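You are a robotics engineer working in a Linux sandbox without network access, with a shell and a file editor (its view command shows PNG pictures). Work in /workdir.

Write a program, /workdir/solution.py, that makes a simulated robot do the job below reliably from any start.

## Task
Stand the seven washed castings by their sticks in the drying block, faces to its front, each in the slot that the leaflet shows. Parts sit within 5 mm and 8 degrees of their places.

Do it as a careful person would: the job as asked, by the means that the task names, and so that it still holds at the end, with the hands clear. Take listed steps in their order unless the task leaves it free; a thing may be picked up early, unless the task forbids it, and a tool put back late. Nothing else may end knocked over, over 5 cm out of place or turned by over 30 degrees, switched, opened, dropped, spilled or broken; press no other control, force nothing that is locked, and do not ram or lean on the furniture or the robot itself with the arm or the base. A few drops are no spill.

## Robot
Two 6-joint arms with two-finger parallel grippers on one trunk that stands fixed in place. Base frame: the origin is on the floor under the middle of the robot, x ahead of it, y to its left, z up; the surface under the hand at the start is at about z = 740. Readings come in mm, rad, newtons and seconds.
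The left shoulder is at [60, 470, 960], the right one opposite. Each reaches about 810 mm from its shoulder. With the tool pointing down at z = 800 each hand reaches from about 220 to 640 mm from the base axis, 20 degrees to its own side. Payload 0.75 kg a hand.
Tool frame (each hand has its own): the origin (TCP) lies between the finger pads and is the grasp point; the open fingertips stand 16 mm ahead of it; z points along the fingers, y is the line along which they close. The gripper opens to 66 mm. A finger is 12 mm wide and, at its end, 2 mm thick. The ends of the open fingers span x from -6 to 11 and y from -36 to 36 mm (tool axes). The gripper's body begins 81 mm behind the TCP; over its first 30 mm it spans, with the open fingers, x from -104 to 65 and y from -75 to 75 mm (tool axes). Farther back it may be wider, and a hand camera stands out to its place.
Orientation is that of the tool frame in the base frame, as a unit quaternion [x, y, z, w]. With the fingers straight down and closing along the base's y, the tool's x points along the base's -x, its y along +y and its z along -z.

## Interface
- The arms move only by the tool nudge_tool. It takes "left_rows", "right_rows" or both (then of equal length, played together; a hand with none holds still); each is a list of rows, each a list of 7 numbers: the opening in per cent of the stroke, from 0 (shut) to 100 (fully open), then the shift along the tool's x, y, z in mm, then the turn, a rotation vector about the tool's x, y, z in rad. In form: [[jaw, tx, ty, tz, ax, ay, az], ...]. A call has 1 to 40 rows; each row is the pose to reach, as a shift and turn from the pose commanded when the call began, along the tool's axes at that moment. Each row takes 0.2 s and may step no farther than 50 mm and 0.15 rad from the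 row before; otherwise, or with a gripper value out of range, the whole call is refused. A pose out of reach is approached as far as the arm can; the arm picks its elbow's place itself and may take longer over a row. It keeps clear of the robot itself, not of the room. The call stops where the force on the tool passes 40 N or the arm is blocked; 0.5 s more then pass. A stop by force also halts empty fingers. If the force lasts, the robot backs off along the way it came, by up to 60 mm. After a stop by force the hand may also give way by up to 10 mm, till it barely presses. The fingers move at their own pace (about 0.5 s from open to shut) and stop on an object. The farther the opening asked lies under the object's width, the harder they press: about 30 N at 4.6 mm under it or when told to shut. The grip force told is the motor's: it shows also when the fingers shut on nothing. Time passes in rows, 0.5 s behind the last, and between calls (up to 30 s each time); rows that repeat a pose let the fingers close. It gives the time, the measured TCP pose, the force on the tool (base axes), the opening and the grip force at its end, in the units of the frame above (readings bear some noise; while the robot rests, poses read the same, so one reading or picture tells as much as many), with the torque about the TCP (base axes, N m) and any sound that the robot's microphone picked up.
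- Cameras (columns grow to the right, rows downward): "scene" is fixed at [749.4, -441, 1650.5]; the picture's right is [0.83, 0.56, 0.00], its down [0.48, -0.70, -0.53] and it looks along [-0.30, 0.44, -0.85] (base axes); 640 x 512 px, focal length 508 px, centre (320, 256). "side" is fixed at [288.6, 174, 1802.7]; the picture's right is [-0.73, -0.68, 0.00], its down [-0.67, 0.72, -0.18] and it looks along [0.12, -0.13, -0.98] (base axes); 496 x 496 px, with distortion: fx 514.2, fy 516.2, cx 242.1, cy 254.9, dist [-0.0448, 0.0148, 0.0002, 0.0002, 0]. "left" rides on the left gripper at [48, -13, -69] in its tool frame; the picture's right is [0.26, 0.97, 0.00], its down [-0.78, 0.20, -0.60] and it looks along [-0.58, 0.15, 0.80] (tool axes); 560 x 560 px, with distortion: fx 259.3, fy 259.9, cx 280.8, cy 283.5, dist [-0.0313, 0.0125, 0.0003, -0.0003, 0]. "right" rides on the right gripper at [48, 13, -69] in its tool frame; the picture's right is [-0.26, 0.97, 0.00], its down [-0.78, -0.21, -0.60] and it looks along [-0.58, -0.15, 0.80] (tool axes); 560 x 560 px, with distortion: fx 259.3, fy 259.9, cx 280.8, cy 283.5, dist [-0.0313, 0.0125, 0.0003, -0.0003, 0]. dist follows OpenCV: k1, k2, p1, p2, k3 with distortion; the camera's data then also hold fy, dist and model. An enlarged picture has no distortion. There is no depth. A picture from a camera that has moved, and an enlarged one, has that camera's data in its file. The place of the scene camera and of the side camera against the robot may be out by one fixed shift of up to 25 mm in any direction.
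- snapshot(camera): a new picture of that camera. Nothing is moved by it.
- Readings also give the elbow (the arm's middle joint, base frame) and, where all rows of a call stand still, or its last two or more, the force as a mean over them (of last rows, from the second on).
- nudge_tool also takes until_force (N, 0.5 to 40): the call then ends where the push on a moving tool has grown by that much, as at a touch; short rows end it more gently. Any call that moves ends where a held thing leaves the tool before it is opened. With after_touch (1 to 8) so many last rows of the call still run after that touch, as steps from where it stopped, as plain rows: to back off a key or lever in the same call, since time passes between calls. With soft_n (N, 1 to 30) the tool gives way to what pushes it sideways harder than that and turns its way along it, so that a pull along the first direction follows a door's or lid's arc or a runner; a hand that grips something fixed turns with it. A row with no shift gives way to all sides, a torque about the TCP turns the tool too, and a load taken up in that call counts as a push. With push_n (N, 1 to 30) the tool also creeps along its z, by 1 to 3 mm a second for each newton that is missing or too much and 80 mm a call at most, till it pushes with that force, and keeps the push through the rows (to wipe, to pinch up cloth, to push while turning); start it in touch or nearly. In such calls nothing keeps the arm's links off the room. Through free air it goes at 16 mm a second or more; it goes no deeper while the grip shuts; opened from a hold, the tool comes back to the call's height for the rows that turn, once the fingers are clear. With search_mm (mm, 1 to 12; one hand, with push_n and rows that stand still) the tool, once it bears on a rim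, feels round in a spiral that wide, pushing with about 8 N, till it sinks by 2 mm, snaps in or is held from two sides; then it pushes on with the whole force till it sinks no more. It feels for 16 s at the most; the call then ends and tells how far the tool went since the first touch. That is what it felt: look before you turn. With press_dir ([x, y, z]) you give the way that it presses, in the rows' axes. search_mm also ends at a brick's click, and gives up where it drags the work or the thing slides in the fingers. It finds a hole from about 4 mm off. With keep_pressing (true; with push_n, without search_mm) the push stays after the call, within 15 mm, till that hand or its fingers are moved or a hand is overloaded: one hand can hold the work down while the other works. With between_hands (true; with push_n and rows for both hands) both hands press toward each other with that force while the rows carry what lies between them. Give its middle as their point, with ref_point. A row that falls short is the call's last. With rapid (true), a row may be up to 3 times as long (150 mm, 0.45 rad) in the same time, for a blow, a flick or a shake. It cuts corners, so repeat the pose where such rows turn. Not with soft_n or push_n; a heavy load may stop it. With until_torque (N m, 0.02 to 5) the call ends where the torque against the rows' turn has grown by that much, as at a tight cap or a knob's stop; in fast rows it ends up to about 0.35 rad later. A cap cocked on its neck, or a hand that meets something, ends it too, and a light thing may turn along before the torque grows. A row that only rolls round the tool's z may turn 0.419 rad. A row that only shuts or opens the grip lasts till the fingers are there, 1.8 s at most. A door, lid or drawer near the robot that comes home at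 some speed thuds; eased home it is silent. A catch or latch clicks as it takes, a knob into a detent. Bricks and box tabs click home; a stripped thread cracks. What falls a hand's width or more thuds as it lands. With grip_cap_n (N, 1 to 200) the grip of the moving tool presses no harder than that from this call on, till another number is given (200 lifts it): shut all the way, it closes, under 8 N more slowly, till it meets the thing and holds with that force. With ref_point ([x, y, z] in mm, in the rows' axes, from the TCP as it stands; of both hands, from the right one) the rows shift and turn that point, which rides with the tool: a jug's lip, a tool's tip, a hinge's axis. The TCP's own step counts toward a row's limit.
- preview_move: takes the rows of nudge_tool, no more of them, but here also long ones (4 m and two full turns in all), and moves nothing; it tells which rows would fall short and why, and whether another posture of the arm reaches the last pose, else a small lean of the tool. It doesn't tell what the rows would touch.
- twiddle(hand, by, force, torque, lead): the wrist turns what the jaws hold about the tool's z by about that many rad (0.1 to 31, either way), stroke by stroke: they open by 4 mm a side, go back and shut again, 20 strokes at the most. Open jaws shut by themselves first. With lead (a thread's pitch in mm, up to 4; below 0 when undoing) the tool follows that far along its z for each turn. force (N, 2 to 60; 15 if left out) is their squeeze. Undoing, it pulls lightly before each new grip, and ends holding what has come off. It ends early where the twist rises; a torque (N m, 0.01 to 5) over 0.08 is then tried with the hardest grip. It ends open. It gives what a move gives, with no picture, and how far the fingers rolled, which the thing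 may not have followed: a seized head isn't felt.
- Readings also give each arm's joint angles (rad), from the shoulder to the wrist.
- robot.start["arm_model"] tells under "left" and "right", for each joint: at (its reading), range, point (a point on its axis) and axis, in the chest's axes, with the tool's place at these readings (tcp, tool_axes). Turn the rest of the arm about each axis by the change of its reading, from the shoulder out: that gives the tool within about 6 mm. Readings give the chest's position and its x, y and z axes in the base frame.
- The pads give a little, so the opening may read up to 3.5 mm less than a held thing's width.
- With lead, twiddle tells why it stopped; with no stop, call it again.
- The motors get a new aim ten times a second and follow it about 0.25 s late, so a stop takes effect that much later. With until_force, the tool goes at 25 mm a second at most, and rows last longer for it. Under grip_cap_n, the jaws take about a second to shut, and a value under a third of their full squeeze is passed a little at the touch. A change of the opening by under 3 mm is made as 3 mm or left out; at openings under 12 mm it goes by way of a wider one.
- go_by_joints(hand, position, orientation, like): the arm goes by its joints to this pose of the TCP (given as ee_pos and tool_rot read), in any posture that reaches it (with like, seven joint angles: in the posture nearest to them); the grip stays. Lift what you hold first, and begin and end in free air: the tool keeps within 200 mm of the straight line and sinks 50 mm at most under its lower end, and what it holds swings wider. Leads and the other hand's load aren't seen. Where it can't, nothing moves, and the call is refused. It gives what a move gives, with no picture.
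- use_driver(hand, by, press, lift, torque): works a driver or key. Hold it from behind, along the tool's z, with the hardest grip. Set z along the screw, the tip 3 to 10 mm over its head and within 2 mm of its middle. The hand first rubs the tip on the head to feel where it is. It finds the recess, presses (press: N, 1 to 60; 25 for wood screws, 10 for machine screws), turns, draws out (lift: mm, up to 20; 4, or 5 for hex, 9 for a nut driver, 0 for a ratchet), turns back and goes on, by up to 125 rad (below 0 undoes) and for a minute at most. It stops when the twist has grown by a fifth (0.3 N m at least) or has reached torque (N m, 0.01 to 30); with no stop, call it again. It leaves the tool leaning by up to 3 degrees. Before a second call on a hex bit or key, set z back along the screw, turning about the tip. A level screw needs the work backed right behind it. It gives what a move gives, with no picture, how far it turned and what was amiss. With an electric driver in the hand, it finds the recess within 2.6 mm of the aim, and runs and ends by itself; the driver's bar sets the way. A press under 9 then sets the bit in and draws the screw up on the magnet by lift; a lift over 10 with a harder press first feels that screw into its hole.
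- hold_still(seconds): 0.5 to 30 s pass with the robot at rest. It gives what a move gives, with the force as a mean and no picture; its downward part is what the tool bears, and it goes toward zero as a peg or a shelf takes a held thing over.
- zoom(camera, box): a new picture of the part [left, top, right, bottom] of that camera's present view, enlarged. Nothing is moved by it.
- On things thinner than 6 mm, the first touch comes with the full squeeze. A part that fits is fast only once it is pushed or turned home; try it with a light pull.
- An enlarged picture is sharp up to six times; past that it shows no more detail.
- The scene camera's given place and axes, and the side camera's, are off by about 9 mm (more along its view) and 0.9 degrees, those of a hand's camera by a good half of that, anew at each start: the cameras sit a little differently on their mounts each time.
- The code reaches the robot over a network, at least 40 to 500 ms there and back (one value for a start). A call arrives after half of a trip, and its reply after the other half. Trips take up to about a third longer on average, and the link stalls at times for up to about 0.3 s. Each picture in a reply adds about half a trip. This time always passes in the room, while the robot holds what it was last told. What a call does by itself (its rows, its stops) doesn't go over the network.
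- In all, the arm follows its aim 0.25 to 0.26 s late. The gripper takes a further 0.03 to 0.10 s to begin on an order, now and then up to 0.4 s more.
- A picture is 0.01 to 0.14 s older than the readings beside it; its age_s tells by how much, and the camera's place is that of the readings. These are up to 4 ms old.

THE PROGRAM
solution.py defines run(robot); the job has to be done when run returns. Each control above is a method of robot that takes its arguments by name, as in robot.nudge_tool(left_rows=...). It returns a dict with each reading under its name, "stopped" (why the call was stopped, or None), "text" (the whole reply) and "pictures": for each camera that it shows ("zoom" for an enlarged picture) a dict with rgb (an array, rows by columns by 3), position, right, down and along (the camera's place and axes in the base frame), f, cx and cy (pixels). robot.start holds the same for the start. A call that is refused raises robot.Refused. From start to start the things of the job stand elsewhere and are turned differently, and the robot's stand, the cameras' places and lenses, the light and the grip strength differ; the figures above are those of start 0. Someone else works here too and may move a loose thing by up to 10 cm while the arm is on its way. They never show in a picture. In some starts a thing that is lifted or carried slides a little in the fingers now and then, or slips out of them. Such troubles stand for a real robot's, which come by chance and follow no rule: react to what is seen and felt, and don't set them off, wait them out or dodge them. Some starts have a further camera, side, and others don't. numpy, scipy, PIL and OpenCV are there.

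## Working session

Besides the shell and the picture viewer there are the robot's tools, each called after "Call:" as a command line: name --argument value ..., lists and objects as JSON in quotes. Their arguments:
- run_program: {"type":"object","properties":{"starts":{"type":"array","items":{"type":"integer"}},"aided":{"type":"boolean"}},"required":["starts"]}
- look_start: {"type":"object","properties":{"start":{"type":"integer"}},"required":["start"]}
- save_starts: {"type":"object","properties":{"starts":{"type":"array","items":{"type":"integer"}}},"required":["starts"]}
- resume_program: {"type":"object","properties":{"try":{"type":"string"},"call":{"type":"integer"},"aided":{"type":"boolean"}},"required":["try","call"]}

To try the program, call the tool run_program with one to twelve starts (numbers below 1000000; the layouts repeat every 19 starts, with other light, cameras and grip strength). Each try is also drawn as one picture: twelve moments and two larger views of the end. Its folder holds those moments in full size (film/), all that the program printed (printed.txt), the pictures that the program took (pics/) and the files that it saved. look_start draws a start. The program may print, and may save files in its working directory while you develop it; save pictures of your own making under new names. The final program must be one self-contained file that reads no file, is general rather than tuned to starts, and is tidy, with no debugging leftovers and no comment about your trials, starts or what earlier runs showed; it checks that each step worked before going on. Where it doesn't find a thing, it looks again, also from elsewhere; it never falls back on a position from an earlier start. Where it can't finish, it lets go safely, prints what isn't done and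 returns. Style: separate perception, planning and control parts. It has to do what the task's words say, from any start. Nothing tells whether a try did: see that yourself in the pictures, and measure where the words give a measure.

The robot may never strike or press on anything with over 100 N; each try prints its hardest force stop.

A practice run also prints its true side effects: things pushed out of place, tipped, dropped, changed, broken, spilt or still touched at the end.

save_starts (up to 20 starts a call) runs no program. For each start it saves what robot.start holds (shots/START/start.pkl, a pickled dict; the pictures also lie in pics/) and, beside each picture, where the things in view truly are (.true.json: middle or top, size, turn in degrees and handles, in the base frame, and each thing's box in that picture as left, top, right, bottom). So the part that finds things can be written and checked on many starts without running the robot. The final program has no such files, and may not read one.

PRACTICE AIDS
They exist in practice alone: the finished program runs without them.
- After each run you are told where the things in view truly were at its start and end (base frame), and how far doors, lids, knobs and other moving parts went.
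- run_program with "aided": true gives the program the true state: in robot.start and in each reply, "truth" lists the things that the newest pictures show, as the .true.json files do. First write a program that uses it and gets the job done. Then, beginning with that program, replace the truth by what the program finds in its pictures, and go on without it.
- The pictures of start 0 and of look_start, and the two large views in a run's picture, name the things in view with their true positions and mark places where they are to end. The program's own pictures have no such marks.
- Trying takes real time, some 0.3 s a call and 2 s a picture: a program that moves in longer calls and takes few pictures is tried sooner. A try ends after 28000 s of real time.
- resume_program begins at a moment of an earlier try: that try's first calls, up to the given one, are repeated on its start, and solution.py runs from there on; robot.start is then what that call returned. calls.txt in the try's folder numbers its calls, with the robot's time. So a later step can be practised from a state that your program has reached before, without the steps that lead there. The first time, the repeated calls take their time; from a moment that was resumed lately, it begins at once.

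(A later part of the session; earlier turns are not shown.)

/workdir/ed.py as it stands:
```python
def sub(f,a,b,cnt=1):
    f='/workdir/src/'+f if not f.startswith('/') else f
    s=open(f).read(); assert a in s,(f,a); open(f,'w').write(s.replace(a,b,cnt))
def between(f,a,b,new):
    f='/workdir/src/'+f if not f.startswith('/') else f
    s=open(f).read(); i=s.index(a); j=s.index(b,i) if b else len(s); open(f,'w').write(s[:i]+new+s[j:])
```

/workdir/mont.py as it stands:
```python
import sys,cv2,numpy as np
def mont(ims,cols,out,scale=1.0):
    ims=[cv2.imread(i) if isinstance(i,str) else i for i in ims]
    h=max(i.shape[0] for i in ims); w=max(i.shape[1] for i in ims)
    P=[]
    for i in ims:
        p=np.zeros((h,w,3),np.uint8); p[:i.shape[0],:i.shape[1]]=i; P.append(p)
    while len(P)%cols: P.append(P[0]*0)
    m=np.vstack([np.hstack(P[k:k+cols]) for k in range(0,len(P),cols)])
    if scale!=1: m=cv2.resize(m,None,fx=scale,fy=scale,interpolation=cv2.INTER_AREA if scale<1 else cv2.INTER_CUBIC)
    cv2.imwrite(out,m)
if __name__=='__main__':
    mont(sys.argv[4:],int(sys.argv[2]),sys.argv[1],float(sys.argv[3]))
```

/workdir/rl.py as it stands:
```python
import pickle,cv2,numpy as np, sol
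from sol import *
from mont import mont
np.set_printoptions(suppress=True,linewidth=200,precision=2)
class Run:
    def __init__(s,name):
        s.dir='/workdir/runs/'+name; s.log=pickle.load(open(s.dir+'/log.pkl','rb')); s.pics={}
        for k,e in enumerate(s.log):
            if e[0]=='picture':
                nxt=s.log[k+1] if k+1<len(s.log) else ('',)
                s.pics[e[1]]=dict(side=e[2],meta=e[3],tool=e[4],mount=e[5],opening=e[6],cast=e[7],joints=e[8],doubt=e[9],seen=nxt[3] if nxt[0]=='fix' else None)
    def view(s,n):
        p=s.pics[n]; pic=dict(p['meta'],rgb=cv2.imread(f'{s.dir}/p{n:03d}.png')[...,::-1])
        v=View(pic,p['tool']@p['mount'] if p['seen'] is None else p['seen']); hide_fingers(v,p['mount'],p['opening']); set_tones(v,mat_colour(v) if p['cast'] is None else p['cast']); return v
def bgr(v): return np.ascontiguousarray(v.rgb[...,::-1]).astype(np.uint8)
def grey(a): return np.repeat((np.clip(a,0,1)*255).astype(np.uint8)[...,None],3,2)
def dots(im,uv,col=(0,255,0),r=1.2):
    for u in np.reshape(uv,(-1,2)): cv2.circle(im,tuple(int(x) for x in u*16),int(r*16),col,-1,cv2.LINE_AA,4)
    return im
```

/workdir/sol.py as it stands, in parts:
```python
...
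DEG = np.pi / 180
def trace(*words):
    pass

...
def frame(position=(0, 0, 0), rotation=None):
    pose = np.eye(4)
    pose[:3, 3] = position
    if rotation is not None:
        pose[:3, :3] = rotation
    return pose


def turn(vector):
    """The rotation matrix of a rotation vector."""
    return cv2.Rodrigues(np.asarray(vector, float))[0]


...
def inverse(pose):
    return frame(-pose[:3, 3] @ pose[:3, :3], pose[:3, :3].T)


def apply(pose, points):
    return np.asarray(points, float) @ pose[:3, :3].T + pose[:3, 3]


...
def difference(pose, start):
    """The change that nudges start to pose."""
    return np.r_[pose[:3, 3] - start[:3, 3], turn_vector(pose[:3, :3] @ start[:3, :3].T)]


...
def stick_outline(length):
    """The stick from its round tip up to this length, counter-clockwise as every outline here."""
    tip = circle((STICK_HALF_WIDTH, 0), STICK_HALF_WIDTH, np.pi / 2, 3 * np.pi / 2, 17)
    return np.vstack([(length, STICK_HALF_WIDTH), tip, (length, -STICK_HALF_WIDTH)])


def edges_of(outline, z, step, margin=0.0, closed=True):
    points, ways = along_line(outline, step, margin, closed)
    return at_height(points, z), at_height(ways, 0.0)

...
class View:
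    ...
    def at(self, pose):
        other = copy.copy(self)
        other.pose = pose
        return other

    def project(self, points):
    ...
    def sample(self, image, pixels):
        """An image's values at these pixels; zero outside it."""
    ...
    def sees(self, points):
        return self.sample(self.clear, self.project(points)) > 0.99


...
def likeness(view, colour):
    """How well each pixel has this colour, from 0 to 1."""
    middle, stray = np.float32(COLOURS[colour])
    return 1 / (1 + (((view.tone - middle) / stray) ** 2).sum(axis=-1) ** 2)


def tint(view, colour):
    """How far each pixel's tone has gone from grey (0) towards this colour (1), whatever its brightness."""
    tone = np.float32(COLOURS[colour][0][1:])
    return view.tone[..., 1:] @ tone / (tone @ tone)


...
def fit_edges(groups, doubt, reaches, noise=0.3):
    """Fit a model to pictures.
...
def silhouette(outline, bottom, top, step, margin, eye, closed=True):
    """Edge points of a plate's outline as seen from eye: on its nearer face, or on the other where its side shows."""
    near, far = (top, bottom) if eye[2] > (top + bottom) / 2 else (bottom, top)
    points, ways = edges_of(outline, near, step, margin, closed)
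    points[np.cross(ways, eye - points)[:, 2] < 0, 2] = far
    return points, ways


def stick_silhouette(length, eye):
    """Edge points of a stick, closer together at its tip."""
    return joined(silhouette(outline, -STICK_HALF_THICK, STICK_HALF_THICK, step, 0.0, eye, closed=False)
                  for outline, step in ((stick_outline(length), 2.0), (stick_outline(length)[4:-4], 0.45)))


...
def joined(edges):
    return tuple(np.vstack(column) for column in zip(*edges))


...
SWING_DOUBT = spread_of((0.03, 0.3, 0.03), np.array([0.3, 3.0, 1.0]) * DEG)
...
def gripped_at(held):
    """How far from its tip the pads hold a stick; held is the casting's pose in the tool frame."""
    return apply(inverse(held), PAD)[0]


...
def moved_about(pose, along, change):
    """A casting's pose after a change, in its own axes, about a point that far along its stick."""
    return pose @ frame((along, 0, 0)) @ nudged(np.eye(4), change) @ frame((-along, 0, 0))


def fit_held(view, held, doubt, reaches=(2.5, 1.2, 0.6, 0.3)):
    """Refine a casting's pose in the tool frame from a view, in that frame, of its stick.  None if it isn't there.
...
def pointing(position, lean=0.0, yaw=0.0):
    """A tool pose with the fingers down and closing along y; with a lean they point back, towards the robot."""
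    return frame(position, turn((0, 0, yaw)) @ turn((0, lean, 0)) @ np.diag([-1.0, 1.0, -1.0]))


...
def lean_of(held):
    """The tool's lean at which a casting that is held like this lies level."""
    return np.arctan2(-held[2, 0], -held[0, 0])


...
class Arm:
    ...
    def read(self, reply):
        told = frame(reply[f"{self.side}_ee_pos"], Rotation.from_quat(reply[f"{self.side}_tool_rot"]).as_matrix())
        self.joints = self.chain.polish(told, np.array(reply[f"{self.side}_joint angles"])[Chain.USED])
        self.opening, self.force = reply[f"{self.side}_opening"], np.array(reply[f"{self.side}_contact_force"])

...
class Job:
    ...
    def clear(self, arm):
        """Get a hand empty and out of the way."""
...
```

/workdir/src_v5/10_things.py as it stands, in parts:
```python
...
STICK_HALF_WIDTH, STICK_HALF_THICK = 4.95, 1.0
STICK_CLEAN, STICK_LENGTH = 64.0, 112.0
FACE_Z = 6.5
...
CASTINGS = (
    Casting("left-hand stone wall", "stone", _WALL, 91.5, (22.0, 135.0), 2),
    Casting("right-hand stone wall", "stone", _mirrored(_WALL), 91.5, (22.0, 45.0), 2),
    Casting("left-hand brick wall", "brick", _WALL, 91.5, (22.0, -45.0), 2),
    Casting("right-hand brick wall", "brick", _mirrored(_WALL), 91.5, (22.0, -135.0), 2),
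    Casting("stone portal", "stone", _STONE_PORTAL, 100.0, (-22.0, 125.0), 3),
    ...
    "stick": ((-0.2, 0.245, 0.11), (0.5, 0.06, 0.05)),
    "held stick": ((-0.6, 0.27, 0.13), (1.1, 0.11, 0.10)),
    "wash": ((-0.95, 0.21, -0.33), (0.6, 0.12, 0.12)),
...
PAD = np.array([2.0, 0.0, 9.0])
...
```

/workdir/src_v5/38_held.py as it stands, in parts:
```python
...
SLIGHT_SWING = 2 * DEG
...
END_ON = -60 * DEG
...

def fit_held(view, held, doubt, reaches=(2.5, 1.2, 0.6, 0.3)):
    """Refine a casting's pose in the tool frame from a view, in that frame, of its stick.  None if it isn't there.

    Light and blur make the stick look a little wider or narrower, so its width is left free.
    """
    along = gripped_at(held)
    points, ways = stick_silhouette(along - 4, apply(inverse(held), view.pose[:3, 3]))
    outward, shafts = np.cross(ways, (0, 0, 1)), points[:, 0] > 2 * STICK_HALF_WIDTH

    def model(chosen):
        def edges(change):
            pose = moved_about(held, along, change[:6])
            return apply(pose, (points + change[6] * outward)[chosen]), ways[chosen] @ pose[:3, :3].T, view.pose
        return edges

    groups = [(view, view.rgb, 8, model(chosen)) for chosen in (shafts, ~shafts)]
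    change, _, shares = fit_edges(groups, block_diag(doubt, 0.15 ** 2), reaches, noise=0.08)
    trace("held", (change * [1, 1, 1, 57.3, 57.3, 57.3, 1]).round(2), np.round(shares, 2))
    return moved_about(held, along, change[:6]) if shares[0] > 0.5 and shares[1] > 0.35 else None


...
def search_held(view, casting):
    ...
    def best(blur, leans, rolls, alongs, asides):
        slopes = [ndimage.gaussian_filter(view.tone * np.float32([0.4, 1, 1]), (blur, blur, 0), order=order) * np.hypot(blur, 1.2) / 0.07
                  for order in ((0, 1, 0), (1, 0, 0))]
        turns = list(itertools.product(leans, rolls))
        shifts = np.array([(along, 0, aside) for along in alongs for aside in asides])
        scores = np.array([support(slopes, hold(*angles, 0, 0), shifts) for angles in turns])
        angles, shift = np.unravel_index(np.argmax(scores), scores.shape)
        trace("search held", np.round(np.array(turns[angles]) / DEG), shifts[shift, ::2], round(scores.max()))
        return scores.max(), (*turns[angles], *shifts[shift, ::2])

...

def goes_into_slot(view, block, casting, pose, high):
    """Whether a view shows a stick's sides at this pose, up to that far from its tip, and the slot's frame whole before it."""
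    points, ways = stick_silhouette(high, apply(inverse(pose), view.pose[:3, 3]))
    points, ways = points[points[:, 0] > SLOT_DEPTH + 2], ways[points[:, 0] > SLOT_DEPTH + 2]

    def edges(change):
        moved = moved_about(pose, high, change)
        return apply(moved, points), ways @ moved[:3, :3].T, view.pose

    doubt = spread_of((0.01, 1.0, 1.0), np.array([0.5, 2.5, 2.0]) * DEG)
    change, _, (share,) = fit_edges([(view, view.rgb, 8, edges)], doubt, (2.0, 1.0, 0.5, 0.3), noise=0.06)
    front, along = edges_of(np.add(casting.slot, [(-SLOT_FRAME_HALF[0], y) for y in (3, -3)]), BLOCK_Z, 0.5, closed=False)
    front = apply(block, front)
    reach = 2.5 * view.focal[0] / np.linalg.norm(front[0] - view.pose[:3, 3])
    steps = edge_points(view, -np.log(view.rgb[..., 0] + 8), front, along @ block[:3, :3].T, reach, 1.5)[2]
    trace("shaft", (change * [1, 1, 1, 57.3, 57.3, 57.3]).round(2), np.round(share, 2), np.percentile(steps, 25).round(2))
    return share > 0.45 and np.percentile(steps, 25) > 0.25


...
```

```bash
cd /workdir; cat > t18.py <<'E'
import sys,glob,os,re
from rl import *
import sol
from multiprocessing import Pool
def one(name):
    r=Run(name); out=[]; held=None; txt=open(r.dir+'/log.txt').read().split('\n')
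    nxt={int(m.group(1)):txt[i+1] for i,l in enumerate(txt) if (m:=re.match(r'  \[p(\d+)',l))}
    got=[]; sol.trace=lambda *w: got.append(w)
    for e in r.log:
        if e[0]=='keep' and e[1]=='held': held=e[2]
        if e[0]=='picture' and e[6]>12: held=None
        if e[0]=='picture' and held is not None and nxt[e[1]].startswith('held'):
            v=r.view(e[1]).at(e[5]); got.clear(); f=fit_held(v,held,SWING_DOUBT); w=[g for g in got if g[0]=='held'][0]
            p=moved_about(held,gripped_at(held),w[1][:6]/[1,1,1,57.3,57.3,57.3])
            pts=apply(p,[(x,y,0) for x in np.arange(4,gripped_at(held)-8,2.) for y in (-2,0,2)]); pts=pts[v.sees(pts)]
            lk=v.sample(likeness(v,'held stick'),v.project(pts)); tn=v.sample(v.tone,v.project(pts))
            out.append((name,e[1],e[6],w[1][4],w[2],np.percentile(lk,[10,50]) if len(lk) else np.zeros(2),np.median(tn,0)))
    return out
if __name__=='__main__':
    names=[os.path.basename(d) for p in sys.argv[1:] for d in sorted(glob.glob(f'runs/{p}*'))]
    with Pool() as p: R=sum(p.map(one,names),[])
    print(len(R)); pickle.dump(R,open('v/R18.pkl','wb'))
    for r in R:
        if (r[4][0]>0.4 and r[4][1]>0.25) and (r[4][0]<0.8 or r[4][1]<0.6 or r[5][0]<0.45): print(*r)
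E
time python t18.py 018 023
```

```text
681
018_start100 25 8.7 -0.19 [1. 1.] [0.11 0.29] [-1.25  0.35  0.2 ]
018_start100 34 9.0 -0.31 [1. 1.] [0.09 0.16] [-1.56  0.37  0.21]
018_start100 47 9.0 3.37 [1. 1.] [0.42 0.66] [-1.34  0.3   0.18]
018_start100 76 9.0 4.5 [1. 1.] [0.39 0.59] [-1.36  0.3   0.18]
018_start100 100 9.0 -0.39 [0.97 1.  ] [0.1  0.23] [-1.39  0.36  0.2 ]
018_start100 128 9.0 -0.0 [0.97 1.  ] [0.35 0.48] [-1.43  0.31  0.19]
018_start100 130 9.0 0.02 [0.97 1.  ] [0.13 0.28] [-1.37  0.36  0.2 ]
018_start100 137 9.0 -0.52 [0.94 1.  ] [0.21 0.51] [-1.36  0.31  0.19]
018_start100 146 9.0 -0.76 [0.81 0.95] [0.43 0.74] [-1.06  0.3   0.19]
018_start100 155 9.0 7.14 [0.94 0.92] [0.19 0.3 ] [-1.41  0.34  0.21]
018_start100 177 9.0 -0.68 [0.91 0.98] [0.27 0.45] [-1.44  0.31  0.18]
018_start100 179 9.0 -0.58 [0.97 1.  ] [0.43 0.66] [-0.83  0.32  0.2 ]
018_start101 23 9.0 -0.04 [1. 1.] [0.41 0.58] [-1.45  0.3   0.17]
018_start101 25 9.0 -0.07 [0.97 1.  ] [0.08 0.13] [-1.48  0.38  0.22]
018_start101 41 9.0 -0.86 [0.94 1.  ] [0.09 0.21] [-1.33  0.37  0.21]
018_start101 54 9.0 0.65 [0.97 1.  ] [0.35 0.74] [-1.28  0.28  0.17]
018_start101 56 9.0 0.58 [1. 1.] [0.13 0.24] [-1.39  0.36  0.21]
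018_start101 63 9.0 -0.57 [0.85 0.4 ] [0.95 1.  ] [-0.71  0.27  0.12]
018_start101 71 9.0 -0.52 [1. 1.] [0.04 0.1 ] [-1.4   0.39  0.24]
018_start101 78 9.0 2.76 [1. 1.] [0.25 0.49] [-0.98  0.32  0.21]
018_start101 99 9.0 -0.6 [1. 1.] [0.4  0.83] [-0.94  0.29  0.19]
018_start101 101 9.0 -0.61 [1. 1.] [0.43 0.76] [-0.92  0.31  0.19]
018_start101 123 9.0 0.19 [1.   0.98] [0.38 0.7 ] [-1.21  0.3   0.18]
018_start101 146 9.0 -0.19 [0.97 0.98] [0.4  0.72] [-1.12  0.3   0.19]
018_start101 148 9.0 -0.17 [0.75 1.  ] [0.45 0.68] [-0.87  0.31  0.2 ]
018_start102 25 8.7 -0.24 [0.97 1.  ] [0.3  0.47] [-1.31  0.33  0.18]
018_start102 42 8.7 -0.07 [0.97 1.  ] [0.4  0.62] [-1.3   0.32  0.17]
018_start102 59 8.7 0.23 [1. 1.] [0.17 0.46] [-1.22  0.33  0.19]
018_start102 72 8.7 -0.41 [1.   0.92] [0.34 0.64] [-1.39  0.3   0.17]
018_start102 74 8.7 -0.5 [1. 1.] [0.3  0.53] [-1.3   0.33  0.18]
018_start102 81 8.7 -0.34 [1.   0.98] [0.41 0.79] [-0.94  0.31  0.18]
018_start102 90 8.7 -0.09 [1.   0.93] [0.37 0.79] [-1.09  0.29  0.18]
018_start102 99 8.7 0.03 [0.97 1.  ] [0.38 0.69] [-1.22  0.31  0.17]
018_start103 38 8.9 -0.27 [0.76 1.  ] [0.51 0.63] [-1.31  0.3   0.17]
018_start103 40 8.9 -0.29 [0.83 1.  ] [0.18 0.27] [-1.51  0.34  0.2 ]
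018_start103 53 8.9 -1.03 [1. 1.] [0.37 0.62] [-1.27  0.32  0.17]
018_start103 55 8.9 -1.0 [1. 1.] [0.19 0.33] [-1.3   0.34  0.2 ]
018_start103 64 8.9 -0.36 [0.85 0.98] [0.23 0.44] [-1.18  0.34  0.19]
018_start103 80 8.9 -0.15 [0.88 1.  ] [0.29 0.49] [-0.96  0.34  0.2 ]
018_start103 87 8.9 -0.53 [0.94 1.  ] [0.22 0.57] [-1.14  0.32  0.19]
018_start103 126 8.9 0.15 [1. 1.] [0.37 0.6 ] [-1.28  0.31  0.17]
018_start103 128 8.9 0.09 [0.87 1.  ] [0.26 0.48] [-1.27  0.32  0.19]
018_start103 143 8.9 4.91 [0.94 0.92] [0.2  0.51] [-1.31  0.31  0.19]
018_start103 185 8.9 -0.9 [0.97 0.74] [0.32 0.57] [-1.36  0.3   0.18]
018_start104 23 8.7 -0.28 [0.85 1.  ] [0.37 0.66] [-1.43  0.3   0.15]
018_start104 25 8.7 -0.23 [0.94 1.  ] [0.23 0.43] [-1.04  0.36  0.17]
018_start104 34 8.7 -0.15 [1. 1.] [0.12 0.19] [-1.65  0.36  0.19]
018_start104 49 8.7 -0.73 [0.97 1.  ] [0.18 0.34] [-1.35  0.36  0.18]
018_start104 58 8.7 -0.43 [1. 1.] [0.14 0.23] [-1.47  0.37  0.18]
018_start104 65 8.7 -0.58 [0.94 0.98] [0.35 0.66] [-1.2   0.31  0.17]
018_start104 74 8.7 -0.2 [0.82 0.9 ] [0.4  0.94] [-1.04  0.29  0.15]
018_start104 83 8.7 -0.42 [1.   0.88] [0.37 0.6 ] [-1.29  0.32  0.17]
018_start104 85 8.7 -0.44 [0.97 0.98] [0.41 0.71] [-1.19  0.31  0.18]
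018_start105 23 8.6 -0.53 [0.82 1.  ] [0.42 0.61] [-1.49  0.31  0.16]
018_start105 25 8.6 -0.59 [1. 1.] [0.19 0.4 ] [-1.43  0.34  0.17]
018_start105 41 8.6 -0.55 [0.93 1.  ] [0.4  0.52] [-1.28  0.33  0.17]
018_start105 129 8.9 -0.87 [0.97 1.  ] [0.35 0.58] [-1.4   0.33  0.16]
018_start105 244 8.9 14.79 [0.94 0.35] [0.24 0.47] [-1.39  0.33  0.18]
018_start105 248 8.9 14.82 [1.   0.45] [0.97 0.98] [-0.31  0.26  0.11]
018_start105 276 8.9 -0.63 [0.97 0.88] [0.26 0.57] [-1.38  0.32  0.17]
018_start105 302 8.9 -0.43 [0.81 0.98] [0.45 0.73] [-1.18  0.31  0.17]
018_start106 23 9.0 -0.38 [0.83 0.98] [0.38 0.55] [-1.51  0.3   0.16]
018_start106 25 9.0 -0.39 [0.97 1.  ] [0.06 0.13] [-1.24  0.39  0.23]
018_start106 55 9.0 0.05 [1. 1.] [0.1  0.17] [-1.46  0.36  0.22]
018_start106 70 9.0 1.8 [0.97 1.  ] [0.09 0.41] [-1.27  0.35  0.19]
018_start106 100 8.8 -0.31 [0.97 1.  ] [0.07 0.14] [-1.53  0.37  0.22]
018_start106 107 9.0 -0.55 [0.97 1.  ] [0.31 0.71] [-1.18  0.29  0.19]
018_start106 116 9.0 -0.02 [0.97 0.98] [0.45 0.74] [-1.17  0.29  0.17]
018_start106 124 8.8 -4.17 [0.86 0.35] [0.02 0.02] [-0.14  0.01  0.01]
018_start106 148 8.8 0.18 [0.97 1.  ] [0.4  0.68] [-1.02  0.31  0.2 ]
018_start107 25 8.8 -0.22 [1. 1.] [0.06 0.11] [-1.45  0.4   0.22]
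018_start107 40 8.8 -0.1 [1. 1.] [0.13 0.26] [-1.36  0.36  0.2 ]
018_start107 55 8.8 -0.05 [0.97 1.  ] [0.44 0.68] [-1.33  0.29  0.17]
018_start107 57 8.8 0.03 [1. 1.] [0.08 0.13] [-1.53  0.39  0.21]
018_start107 72 8.8 -0.87 [0.97 1.  ] [0.12 0.29] [-1.37  0.37  0.19]
018_start107 79 8.8 -0.58 [0.97 1.  ] [0.27 0.62] [-1.15  0.31  0.18]
018_start107 81 8.8 -0.59 [1. 1.] [0.45 0.76] [-0.85  0.32  0.18]
018_start107 88 8.8 -0.19 [0.97 0.88] [0.16 0.59] [-1.06  0.31  0.2 ]
018_start107 97 8.8 -0.52 [0.97 0.9 ] [0.21 0.47] [-1.29  0.33  0.19]
018_start107 99 8.8 -1.69 [0.73 0.6 ] [0.33 0.53] [-1.17  0.33  0.19]
018_start107 120 8.8 -0.65 [1. 1.] [0.13 0.44] [-1.31  0.33  0.19]
018_start107 122 8.8 -1.05 [0.73 1.  ] [0.32 0.53] [-1.17  0.32  0.2 ]
018_start108 25 8.6 -0.01 [1. 1.] [0.1  0.29] [-1.4   0.35  0.2 ]
018_start108 34 8.8 -0.28 [0.97 1.  ] [0.15 0.25] [-1.35  0.37  0.2 ]
018_start108 46 8.8 1.36 [0.97 0.35] [0.99 1.  ] [-0.38  0.28  0.13]
018_start108 54 8.8 3.64 [1.   0.95] [0.38 0.58] [-1.38  0.3   0.18]
018_start108 99 8.8 0.85 [0.97 1.  ] [0.13 0.21] [-1.43  0.36  0.2 ]
018_start108 115 8.8 -0.75 [1. 1.] [0.09 0.24] [-1.41  0.35  0.2 ]
018_start108 129 8.8 -0.66 [0.94 1.  ] [0.23 0.59] [-1.22  0.31  0.19]
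018_start108 131 8.8 -0.65 [0.97 1.  ] [0.36 0.71] [-0.93  0.31  0.19]
018_start108 138 8.8 -0.06 [1.   0.98] [0.32 0.73] [-1.26  0.3   0.17]
018_start108 149 8.8 6.76 [0.97 0.28] [0.99 0.99] [-0.36  0.27  0.11]
018_start108 168 8.8 0.54 [0.85 0.9 ] [0.14 0.48] [-1.31  0.32  0.19]
018_start108 170 8.8 1.43 [1.   0.98] [0.32 0.54] [-1.2   0.32  0.19]
018_start109 23 9.1 -0.22 [1. 1.] [0.43 0.69] [-1.42  0.3   0.16]
018_start109 25 9.1 -0.21 [1. 1.] [0.12 0.21] [-1.43  0.36  0.2 ]
018_start109 40 8.8 -0.34 [0.78 0.98] [0.54 0.67] [-1.22  0.31  0.18]
018_start109 42 8.8 -0.39 [0.82 1.  ] [0.15 0.22] [-1.31  0.38  0.2 ]
018_start109 58 9.1 0.17 [1. 1.] [0.09 0.21] [-1.45  0.37  0.2 ]
018_start109 74 9.1 0.06 [1. 1.] [0.11 0.19] [-1.38  0.38  0.2 ]
018_start109 81 9.1 -0.45 [1.   0.93] [0.25 0.71] [-1.    0.31  0.18]
018_start109 90 9.1 -0.54 [0.82 0.93] [0.45 0.81] [-1.13  0.3   0.17]
018_start109 99 9.1 0.1 [0.97 0.85] [0.28 0.72] [-1.2   0.31  0.18]
018_start109 101 9.1 0.11 [0.94 1.  ] [0.33 0.51] [-1.1   0.33  0.2 ]
023_start103 23 8.9 -0.46 [0.97 1.  ] [0.32 0.59] [-1.48  0.3   0.16]
023_start103 25 8.9 -0.45 [0.91 0.98] [0.24 0.5 ] [-0.9   0.34  0.19]
023_start103 32 8.9 -0.33 [1.   0.98] [0.4  0.65] [-1.33  0.29  0.17]
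023_start103 34 8.9 -0.39 [0.93 1.  ] [0.16 0.24] [-1.54  0.34  0.2 ]
023_start103 47 8.9 -0.89 [0.97 1.  ] [0.42 0.61] [-1.29  0.31  0.18]
023_start103 49 8.9 -0.85 [0.97 1.  ] [0.23 0.42] [-1.31  0.34  0.18]
023_start103 55 8.4 -2.29 [0.65 0.48] [0.02 0.02] [-0.07  0.01  0.01]
023_start103 209 8.9 2.04 [0.97 1.  ] [0.15 0.53] [-1.23  0.32  0.19]
023_start103 232 8.9 -0.36 [0.97 0.88] [0.32 0.63] [-1.3   0.3   0.18]
023_start103 241 8.9 -2.03 [0.97 0.6 ] [0.27 0.51] [-1.3   0.32  0.18]
023_start103 262 8.9 -1.56 [0.79 0.88] [0.33 0.52] [-1.3   0.33  0.17]
023_start103 264 8.9 -0.66 [1. 1.] [0.27 0.45] [-1.27  0.33  0.19]
023_start103 271 8.9 -0.67 [0.97 1.  ] [0.24 0.53] [-1.23  0.31  0.19]
023_start103 273 8.9 -0.67 [1. 1.] [0.43 0.74] [-0.85  0.32  0.19]
023_start105 25 8.9 7.84 [0.97 0.3 ] [0.93 0.95] [-0.28  0.25  0.1 ]
023_start105 44 8.9 -0.14 [0.97 1.  ] [0.31 0.51] [-1.59  0.29  0.15]
023_start105 46 8.9 -0.24 [1. 1.] [0.31 0.45] [-1.34  0.34  0.17]
023_start105 62 8.9 -0.18 [0.97 1.  ] [0.29 0.7 ] [-1.32  0.33  0.16]
023_start105 79 8.9 0.29 [1. 1.] [0.29 0.5 ] [-1.34  0.34  0.16]
023_start105 86 8.9 -4.88 [0.77 0.71] [0.97 0.99] [-0.45  0.26  0.11]
023_start105 95 8.9 -0.84 [1. 1.] [0.31 0.54] [-1.4   0.33  0.17]
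023_start105 102 8.9 -0.65 [1.   0.92] [0.34 0.58] [-1.41  0.31  0.16]
023_start105 126 8.9 -0.78 [0.94 0.9 ] [0.42 0.86] [-1.05  0.3   0.16]
023_start105 137 8.9 -0.31 [1.   0.83] [0.43 0.7 ] [-1.21  0.31  0.17]
023_start110 37 8.8 1.83 [0.94 0.48] [0.12 0.29] [-1.45  0.35  0.19]
023_start110 38 8.8 -0.44 [0.97 0.35] [0.1  0.23] [-1.42  0.37  0.19]
023_start110 61 8.8 0.48 [1. 1.] [0.1  0.21] [-1.48  0.36  0.2 ]
023_start110 76 8.8 0.13 [1. 1.] [0.11 0.18] [-1.45  0.37  0.2 ]
023_start110 89 8.8 -1.09 [1. 1.] [0.44 0.65] [-1.21  0.32  0.17]
023_start110 91 8.8 -1.11 [1. 1.] [0.17 0.43] [-1.36  0.35  0.18]
023_start110 106 8.8 -0.23 [1. 1.] [0.08 0.18] [-1.32  0.38  0.21]
023_start110 113 8.8 -0.43 [1.   0.98] [0.33 0.69] [-1.12  0.31  0.18]
023_start110 122 8.8 -0.23 [1.  0.9] [0.21 0.62] [-1.25  0.31  0.19]
023_start110 131 8.8 -1.62 [0.97 0.5 ] [0.43 0.73] [-1.21  0.31  0.17]
023_start110 133 8.8 0.23 [1. 1.] [0.38 0.67] [-1.2   0.31  0.17]
023_start111 23 8.9 -0.39 [1. 1.] [0.14 0.39] [-1.53  0.31  0.18]
023_start111 25 8.9 -0.44 [1. 1.] [0.14 0.34] [-1.35  0.35  0.2 ]
023_start111 34 8.9 -0.09 [0.97 1.  ] [0.11 0.25] [-1.37  0.35  0.21]
023_start111 47 8.9 -0.72 [0.79 0.92] [0.37 0.52] [-1.45  0.3   0.18]
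023_start111 49 8.9 -0.76 [0.97 1.  ] [0.15 0.42] [-1.31  0.33  0.2 ]
023_start111 58 8.9 -0.26 [1. 1.] [0.13 0.27] [-1.41  0.35  0.2 ]
023_start111 65 8.9 -0.74 [0.94 0.9 ] [0.16 0.66] [-0.92  0.31  0.19]
023_start111 67 8.9 -0.48 [0.91 1.  ] [0.4  0.71] [-0.74  0.31  0.2 ]
023_start111 74 8.9 -0.66 [1.   0.92] [0.41 0.7 ] [-1.08  0.3   0.19]
023_start111 83 8.9 -0.45 [0.97 0.98] [0.25 0.44] [-1.3   0.33  0.2 ]
023_start111 85 8.9 -0.4 [0.94 1.  ] [0.29 0.52] [-0.96  0.33  0.2 ]
023_start112 23 8.9 0.01 [1.   0.88] [0.33 0.52] [-1.52  0.3   0.16]
023_start112 25 8.9 -0.13 [1. 1.] [0.14 0.31] [-1.41  0.35  0.18]
023_start112 34 8.9 0.07 [1. 1.] [0.18 0.28] [-1.41  0.35  0.2 ]
023_start112 49 8.9 -0.49 [0.97 1.  ] [0.25 0.63] [-1.3   0.32  0.17]
023_start112 58 8.9 -0.3 [1. 1.] [0.21 0.36] [-1.41  0.34  0.19]
023_start112 65 8.9 -0.22 [0.94 0.8 ] [0.26 0.67] [-0.94  0.33  0.18]
023_start112 74 8.9 -0.77 [0.97 0.83] [0.34 0.81] [-1.07  0.3   0.18]
023_start112 83 8.9 -0.34 [0.97 0.95] [0.37 0.63] [-1.28  0.31  0.17]
023_start113 25 8.8 0.18 [0.97 1.  ] [0.12 0.3 ] [-1.51  0.35  0.18]
023_start113 34 8.8 -0.33 [0.97 0.92] [0.15 0.3 ] [-1.33  0.37  0.19]
023_start113 43 8.8 -0.3 [1. 1.] [0.12 0.27] [-1.45  0.36  0.19]
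023_start113 56 8.8 2.7 [0.86 0.42] [0.82 0.9 ] [-1.15  0.28  0.15]
023_start113 100 8.8 -0.54 [0.97 1.  ] [0.15 0.39] [-1.35  0.35  0.17]
023_start113 113 8.8 -0.22 [0.85 0.88] [0.33 0.73] [-1.3   0.3   0.16]
023_start113 124 8.8 -0.37 [1. 1.] [0.24 0.61] [-0.91  0.32  0.19]
023_start113 145 8.8 -0.34 [0.97 1.  ] [0.33 0.86] [-0.73  0.3   0.19]
023_start113 169 8.8 -0.34 [1. 1.] [0.28 0.76] [-0.75  0.3   0.19]
023_start113 178 8.8 -0.36 [0.94 0.88] [0.3  0.66] [-1.22  0.31  0.18]
023_start113 180 8.8 -0.42 [1. 1.] [0.34 0.55] [-1.19  0.32  0.19]
023_start114 25 8.8 -0.22 [0.97 1.  ] [0.32 0.48] [-1.35  0.33  0.18]
023_start114 49 8.8 1.42 [0.97 0.4 ] [0.96 0.98] [-0.28  0.25  0.11]
023_start114 55 8.8 1.46 [0.97 0.38] [0.96 0.98] [-0.28  0.25  0.11]
023_start114 68 8.8 -0.06 [0.92 1.  ] [0.44 0.71] [-1.34  0.3   0.16]
023_start114 70 8.8 -0.16 [0.95 1.  ] [0.3  0.56] [-1.29  0.33  0.18]
023_start114 85 8.8 -0.07 [0.97 1.  ] [0.25 0.59] [-1.23  0.32  0.18]
023_start114 100 8.8 -0.15 [1. 1.] [0.23 0.56] [-1.35  0.32  0.18]
023_start114 107 8.8 -0.47 [1. 1.] [0.33 0.66] [-1.22  0.31  0.18]
023_start114 116 8.8 -0.47 [0.97 0.82] [0.42 0.77] [-1.08  0.3   0.18]
023_start114 125 8.8 0.03 [1. 1.] [0.32 0.57] [-1.24  0.32  0.19]
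023_start115 25 8.8 -0.22 [0.97 1.  ] [0.11 0.19] [-1.56  0.37  0.2 ]
023_start115 34 8.8 -0.28 [0.94 1.  ] [0.21 0.33] [-1.33  0.35  0.19]
023_start115 51 8.8 -0.77 [0.97 1.  ] [0.15 0.29] [-1.43  0.35  0.2 ]
023_start115 97 8.8 -0.22 [1. 1.] [0.11 0.4 ] [-1.38  0.34  0.19]
023_start115 104 8.8 -0.51 [1. 1.] [0.18 0.42] [-1.36  0.31  0.2 ]
023_start115 112 8.8 7.38 [0.76 0.48] [0.02 0.02] [-0.06  0.01  0.01]
023_start115 121 8.8 4.85 [0.97 0.7 ] [0.14 0.39] [-1.33  0.33  0.21]
023_start115 146 8.8 -0.49 [0.87 0.79] [0.31 0.68] [-1.24  0.3   0.18]
023_start115 157 8.8 6.38 [1.   0.29] [0.96 0.98] [-0.34  0.24  0.12]
023_start115 159 8.8 5.8 [0.97 0.31] [0.97 0.99] [-0.34  0.25  0.12]
023_start115 177 8.8 -0.52 [1.  0.8] [0.27 0.51] [-1.21  0.32  0.19]
023_start115 179 8.8 -1.02 [0.97 1.  ] [0.44 0.6 ] [-1.14  0.31  0.19]
023_start116 25 8.7 -0.06 [0.97 1.  ] [0.14 0.31] [-1.47  0.34  0.18]
023_start116 34 8.7 -0.41 [0.94 1.  ] [0.29 0.49] [-0.9   0.36  0.18]
023_start116 49 8.7 -0.22 [1. 1.] [0.24 0.52] [-1.1   0.35  0.18]
023_start116 65 8.7 0.2 [1. 1.] [0.13 0.33] [-1.37  0.35  0.19]
023_start116 72 8.7 -0.46 [0.97 1.  ] [0.27 0.6 ] [-0.89  0.32  0.2 ]
023_start116 81 8.7 -0.05 [0.83 0.5 ] [0.25 0.76] [-1.14  0.3   0.17]
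023_start116 90 8.7 -0.49 [0.94 0.92] [0.21 0.45] [-1.3   0.33  0.19]
023_start116 92 8.7 -0.33 [1.   0.98] [0.33 0.5 ] [-1.18  0.33  0.19]
023_start117 23 9.0 -0.05 [1.   0.98] [0.33 0.6 ] [-1.48  0.29  0.16]
023_start117 25 8.8 -0.08 [1. 1.] [0.11 0.26] [-1.43  0.36  0.18]
023_start117 34 8.8 0.2 [1. 1.] [0.12 0.23] [-1.51  0.36  0.19]
023_start117 49 8.8 -0.84 [0.97 1.  ] [0.16 0.28] [-1.39  0.36  0.18]
023_start118 23 8.6 7.52 [0.88 1.  ] [0.43 0.63] [-1.41  0.3   0.16]
023_start118 25 8.6 8.86 [0.97 0.3 ] [0.95 0.98] [-0.43  0.26  0.1 ]
023_start118 27 8.6 4.48 [0.97 0.28] [0.96 0.98] [-0.4   0.26  0.1 ]
023_start118 45 8.6 -0.22 [1. 1.] [0.36 0.65] [-1.46  0.29  0.15]
023_start118 48 8.6 2.98 [1.   0.33] [0.93 0.97] [-0.38  0.26  0.1 ]
023_start118 50 8.6 1.69 [0.97 0.29] [0.94 0.98] [-0.4   0.26  0.1 ]
023_start118 75 8.6 2.69 [0.97 1.  ] [0.32 0.6 ] [-1.41  0.3   0.17]
023_start118 96 8.6 -0.19 [1. 1.] [0.33 0.61] [-1.42  0.3   0.16]
023_start118 98 8.6 -0.23 [0.97 1.  ] [0.12 0.23] [-1.42  0.37  0.19]
023_start118 99 8.6 -2.56 [1. 1.] [0.12 0.23] [-1.43  0.37  0.19]
023_start119 25 8.8 0.1 [1. 1.] [0.24 0.4 ] [-1.29  0.35  0.18]
023_start119 34 8.8 -0.19 [1. 1.] [0.07 0.15] [-1.53  0.39  0.2 ]
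023_start119 49 8.8 -0.03 [0.97 1.  ] [0.14 0.24] [-1.42  0.36  0.18]
023_start119 64 8.8 -0.26 [1.   0.92] [0.16 0.31] [-1.27  0.36  0.19]
023_start119 71 8.8 -0.5 [1. 1.] [0.3  0.67] [-1.02  0.31  0.19]
023_start119 80 8.8 -0.16 [0.94 0.9 ] [0.37 0.93] [-1.03  0.29  0.16]
023_start119 89 8.8 -0.36 [1.  0.9] [0.27 0.5 ] [-1.26  0.33  0.19]
023_start119 91 8.8 -0.59 [0.89 0.95] [0.3  0.53] [-0.87  0.34  0.2 ]
numpy/_core/fromnumeric.py:3860: RuntimeWarning: Mean of empty slice.
  return _methods._mean(a, axis=axis, dtype=dtype,
numpy/_core/_methods.py:136: RuntimeWarning: invalid value encountered in divide
  ret = um.true_divide(

real	0m23.068s
user	0m41.499s
sys	0m1.373s
```

```bash
cd /workdir; cat > /tmp/e.py <<'E'
from ed import *
sub('10_things.py','"held stick": ((-0.6, 0.27, 0.13), (1.1, 0.11, 0.10)),','"held stick": ((-0.9, 0.30, 0.16), (1.2, 0.13, 0.10)),')
between('38_held.py','def fit_held(','def goes_into_slot(','''def fit_held(view, held, doubt):
    """Refine a casting's pose in the tool frame from a view, in that frame, of its stick.  None if it isn't there.

    Light and blur make the stick look a little wider or narrower, so its width is left free.
    """
    along = gripped_at(held)
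    points, ways = stick_silhouette(max(along - 4, 16), apply(inverse(held), view.pose[:3, 3]))
    outward, shafts = np.cross(ways, (0, 0, 1)), points[:, 0] > 2 * STICK_HALF_WIDTH

    def model(chosen):
        def edges(change):
            pose = moved_about(held, along, change[:6])
            return apply(pose, (points + change[6] * outward)[chosen]), ways[chosen] @ pose[:3, :3].T, view.pose
        return edges

    groups = [(view, view.rgb, 8, model(chosen)) for chosen in (shafts, ~shafts)]
    change, _, shares = fit_edges(groups, block_diag(doubt, 0.15 ** 2), (2.5, 1.2, 0.6, 0.3), noise=0.08)
    found = moved_about(held, along, change[:6])
    wooden = np.median(view.sample(tint(view, "held stick"), view.project(apply(found, (points - 3 * outward)[~shafts])))) > 0.5
    trace("held", (change * [1, 1, 1, 57.3, 57.3, 57.3, 1]).round(2), np.round(shares, 2), wooden)
    return found if wooden and shares[0] > 0.5 and shares[1] > 0.35 else None


def unmoved(held, found):
    """Whether a stick that was found again lies as it was held, but for a slight swing."""
    return found is not None and abs(lean_of(found) - lean_of(held)) < SLIGHT_SWING


def swung(held, angle):
    """A hold after a swing about the line between the pads."""
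    return frame(PAD, turn((0, angle, 0))) @ frame(-PAD) @ held


def held_alike(held, other):
    """Whether two holds are so alike that a casting is laid down the same way from both."""
    return np.linalg.norm(difference(held, other)[3:]) < 15 * DEG and abs(gripped_at(held) - gripped_at(other)) < 8


def hold(lean, roll, along, aside):
    """A casting's pose in the tool frame: swung and rolled so, and gripped that far along and beside its stick."""
    return frame(PAD) @ inverse(pointing((along, 0, aside), lean)) @ frame(rotation=turn((roll, 0, 0)))


def hold_support(view, slopes, stick, casting, lean, roll, shifts):
    """How many pixels' worth of edges bear out each of the holds with this lean and roll and these (along, 0, aside)."""
    pose, shifts = hold(lean, roll, 0, 0), shifts @ turn((roll, 0, 0))
    eye = apply(inverse(pose), view.pose[:3, 3]) + shifts.mean(axis=0)
    shaft = silhouette(stick_outline(casting.stick_top), -STICK_HALF_THICK, STICK_HALF_THICK, 2.0, 0.0, eye, closed=False)
    points, ways = joined([shaft, silhouette(casting.outline, STICK_HALF_THICK, FACE_Z, 4.0, 0.0, eye)])
    on_stick = np.arange(len(points)) < len(shaft[0])
    spacing = np.where(on_stick, np.where(np.abs(ways[:, 0]) < 0.999, 1.0, 2.0), 4.0)

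    def pixels_of(points):
        return view.project(apply(pose, points - shifts[:, None]))

    pixels = pixels_of(points)
    steps = pixels_of(points + ways) - pixels
    across = view.sample(slopes[0], pixels) * steps[..., 1:] - view.sample(slopes[1], pixels) * steps[..., :1]
    lengths = np.linalg.norm(steps, axis=-1)
    inside = view.sample(stick, pixels_of((points + np.cross((0, 0, 2), ways)) * (1, 1, 0)))
    weights = np.where(on_stick & (points[:, 0] < STICK_CLEAN), 0.3 + 0.7 * inside, 0.8)
    edges = np.minimum(np.linalg.norm(across, axis=-1), lengths) * weights
    return ((edges - 0.4 * lengths) * spacing * (view.sample(view.clear, pixels) > 0.99)).sum(axis=1)


def search_held(view, casting, before, flipped):
    """The rough pose of a casting that has slid, swung or rolled in the fingers, or flipped so that they press its stick's faces."""
    stick = likeness(view, "held stick")

    def best(blur, leans, rolls, alongs, asides):
        slopes = [ndimage.gaussian_filter(view.tone * np.float32([0.4, 1, 1]), (blur, blur, 0), order=order)
                  * np.hypot(blur, 1.2) / 0.07 for order in ((0, 1, 0), (1, 0, 0))]
        turns = np.array(list(itertools.product(leans, rolls)))
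        shifts = np.array([(along, 0, aside) for along in alongs for aside in asides])
        scores = np.array([hold_support(view, slopes, stick, casting, *angles, shifts) for angles in turns])
        unlikely = np.abs(turns - (lean_of(before), np.arcsin(-before[1, 2]))) @ (0.15, 0.6) / DEG
        angles, shift = np.unravel_index(np.argmax(scores - unlikely[:, None]), scores.shape)
        trace("search held", np.round(turns[angles] / DEG), shifts[shift, ::2], round(scores[angles, shift]))
        return scores[angles, shift], (*turns[angles], *shifts[shift, ::2])

    rolls = np.array([-90, 90] if flipped else [-36, -24, -12, 0, 12, 24, 36]) * DEG
    score, rough = best(1.6, np.arange(-160, 60, 2.5) * DEG, rolls, np.arange(12, 76, 2.0), np.arange(-6, 9, 2.0))
    if score < 40:
        _, rough = best(1.6, END_ON + np.arange(-10, 11, 2.5) * DEG, rolls, [25.0], [0.0])
    reaches = (2.5 * DEG, 6 * DEG, 3.0, 1.5)
    return hold(*best(1.0, *(value + reach * np.linspace(-1, 1, 7) for value, reach in zip(rough, reaches)))[1])


''')
E
PYTHONPATH=.:$PYTHONPATH python /tmp/e.py; python build.py
cat > t11.py <<'E'
import sys,time
from rl import *
import sol
from multiprocessing import Pool
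def one(arg):
    out=[]; sol.trace=lambda *w: out.append(' '.join(map(str,w[1:]))) if w[0]=='search held' else None
    name,n=arg.split(':')[:2]; n=int(n); r=Run(name); held=None
    for l in open(r.dir+'/log.txt'):
        if l.startswith('MOVE'): k=int(l.split()[1])
        if l.startswith(f'  [p{n:03d}'): break
    if arg.count(':')==2: k=int(arg.split(':')[2])
    for e in r.log:
        if e[0]=='keep' and e[1]=='held': held=e[2]
        if e[0]=='picture' and e[1]==n: break
    v=r.view(n).at(e[5]); t=time.time(); f=search_held(v,CASTINGS[k],held,e[6]<7); im=bgr(v)
    print(arg,'k',k,'o',e[6],' | '.join(out),round(time.time()-t,1))
    dots(im,v.project(apply(f,edges_of(stick_outline(max(12,gripped_at(f)-5)),0,3,closed=False)[0])),r=0.8)
    dots(im,v.project(apply(f,edges_of(CASTINGS[k].outline,1,3)[0])),(255,255,0),0.8)
    dots(im,v.project(held[:3,3]),(0,0,255),2)
    return im[:360,100:460]
if __name__=='__main__':
    with Pool() as p: ims=p.map(one,sys.argv[1:])
    cv2.imwrite('v/a.png',np.vstack([np.hstack((ims+[ims[0]*0]*4)[k:k+5]) for k in range(0,len(ims),5)]))
E
nproc; python t11.py 023_start117:60 023_start118:101 023_start103:56 023_start103:58 023_start115:113 023_start115:115 023_start115:124 023_start115:126 018_start103:103 018_start103:105 018_start105:76 018_start105:78 018_start106:125 018_start106:127 023_start117:57
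```

```text
2
023_start117:60 k 1 o 8.8 [ 20. -12.] [54.  4.] 155 | [20. -8.] [54.   3.5] 153 5.8
023_start118:101 k 2 o 8.6 [30.  0.] [54.  0.] 99 | [31.  0.] [54.  0.] 102 5.5
023_start115:113 k 6 o 8.8 [-63.   0.] [22.  2.] 59 | [-63.   4.] [19.   3.5] 128 8.4
023_start115:115 k 6 o 8.8 [-63.   0.] [22.  8.] 83 | [-63.   6.] [21.   6.5] 75 8.3
018_start103:103 k 6 o 8.9 [-105.    0.] [16. -2.] 157 | [-103.    4.] [13.  -0.5] 272 9.5
018_start103:105 k 6 o 8.9 [-105.    0.] [16. -2.] 127 | [-103.    4.] [13.  -0.5] 270 9.8
023_start117:57 k 1 o 8.8 [25.  0.] [54.  2.] 149 | [28.  0.] [55.  1.] 151 6.7
023_start103:56 k 1 o 8.4 [-45.  24.] [34.  6.] 53 | [-46.  22.] [34.  6.] 52 5.8
023_start103:58 k 1 o 8.4 [-45.  24.] [34.  6.] 62 | [-44.  28.] [33.  6.] 63 5.7
023_start115:124 k 6 o 8.8 [20.  0.] [50.  2.] 166 | [22.  0.] [51.  1.] 165 9.0
023_start115:126 k 6 o 8.8 [22.  0.] [50.  2.] 208 | [22.  0.] [50.   1.5] 203 8.7
018_start105:76 k 3 o 1.0 [ 28. -90.] [52.  8.] 23 | [-58.  90.] [25.  0.] 1 | [-57.  84.] [22.   0.5] 1 1.8
018_start105:78 k 3 o 1.0 [ 25. -90.] [54.  8.] 22 | [-58.  90.] [25.  0.] 1 | [-55.  84.] [22.   0.5] 2 1.8
018_start106:125 k 4 o 8.8 [-65.  12.] [28.  8.] 93 | [-66.  14.] [28.   6.5] 106 9.8
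018_start106:127 k 4 o 8.8 [-68.  12.] [20.  6.] 105 | [-67.  14.] [20.  6.] 114 9.7
```

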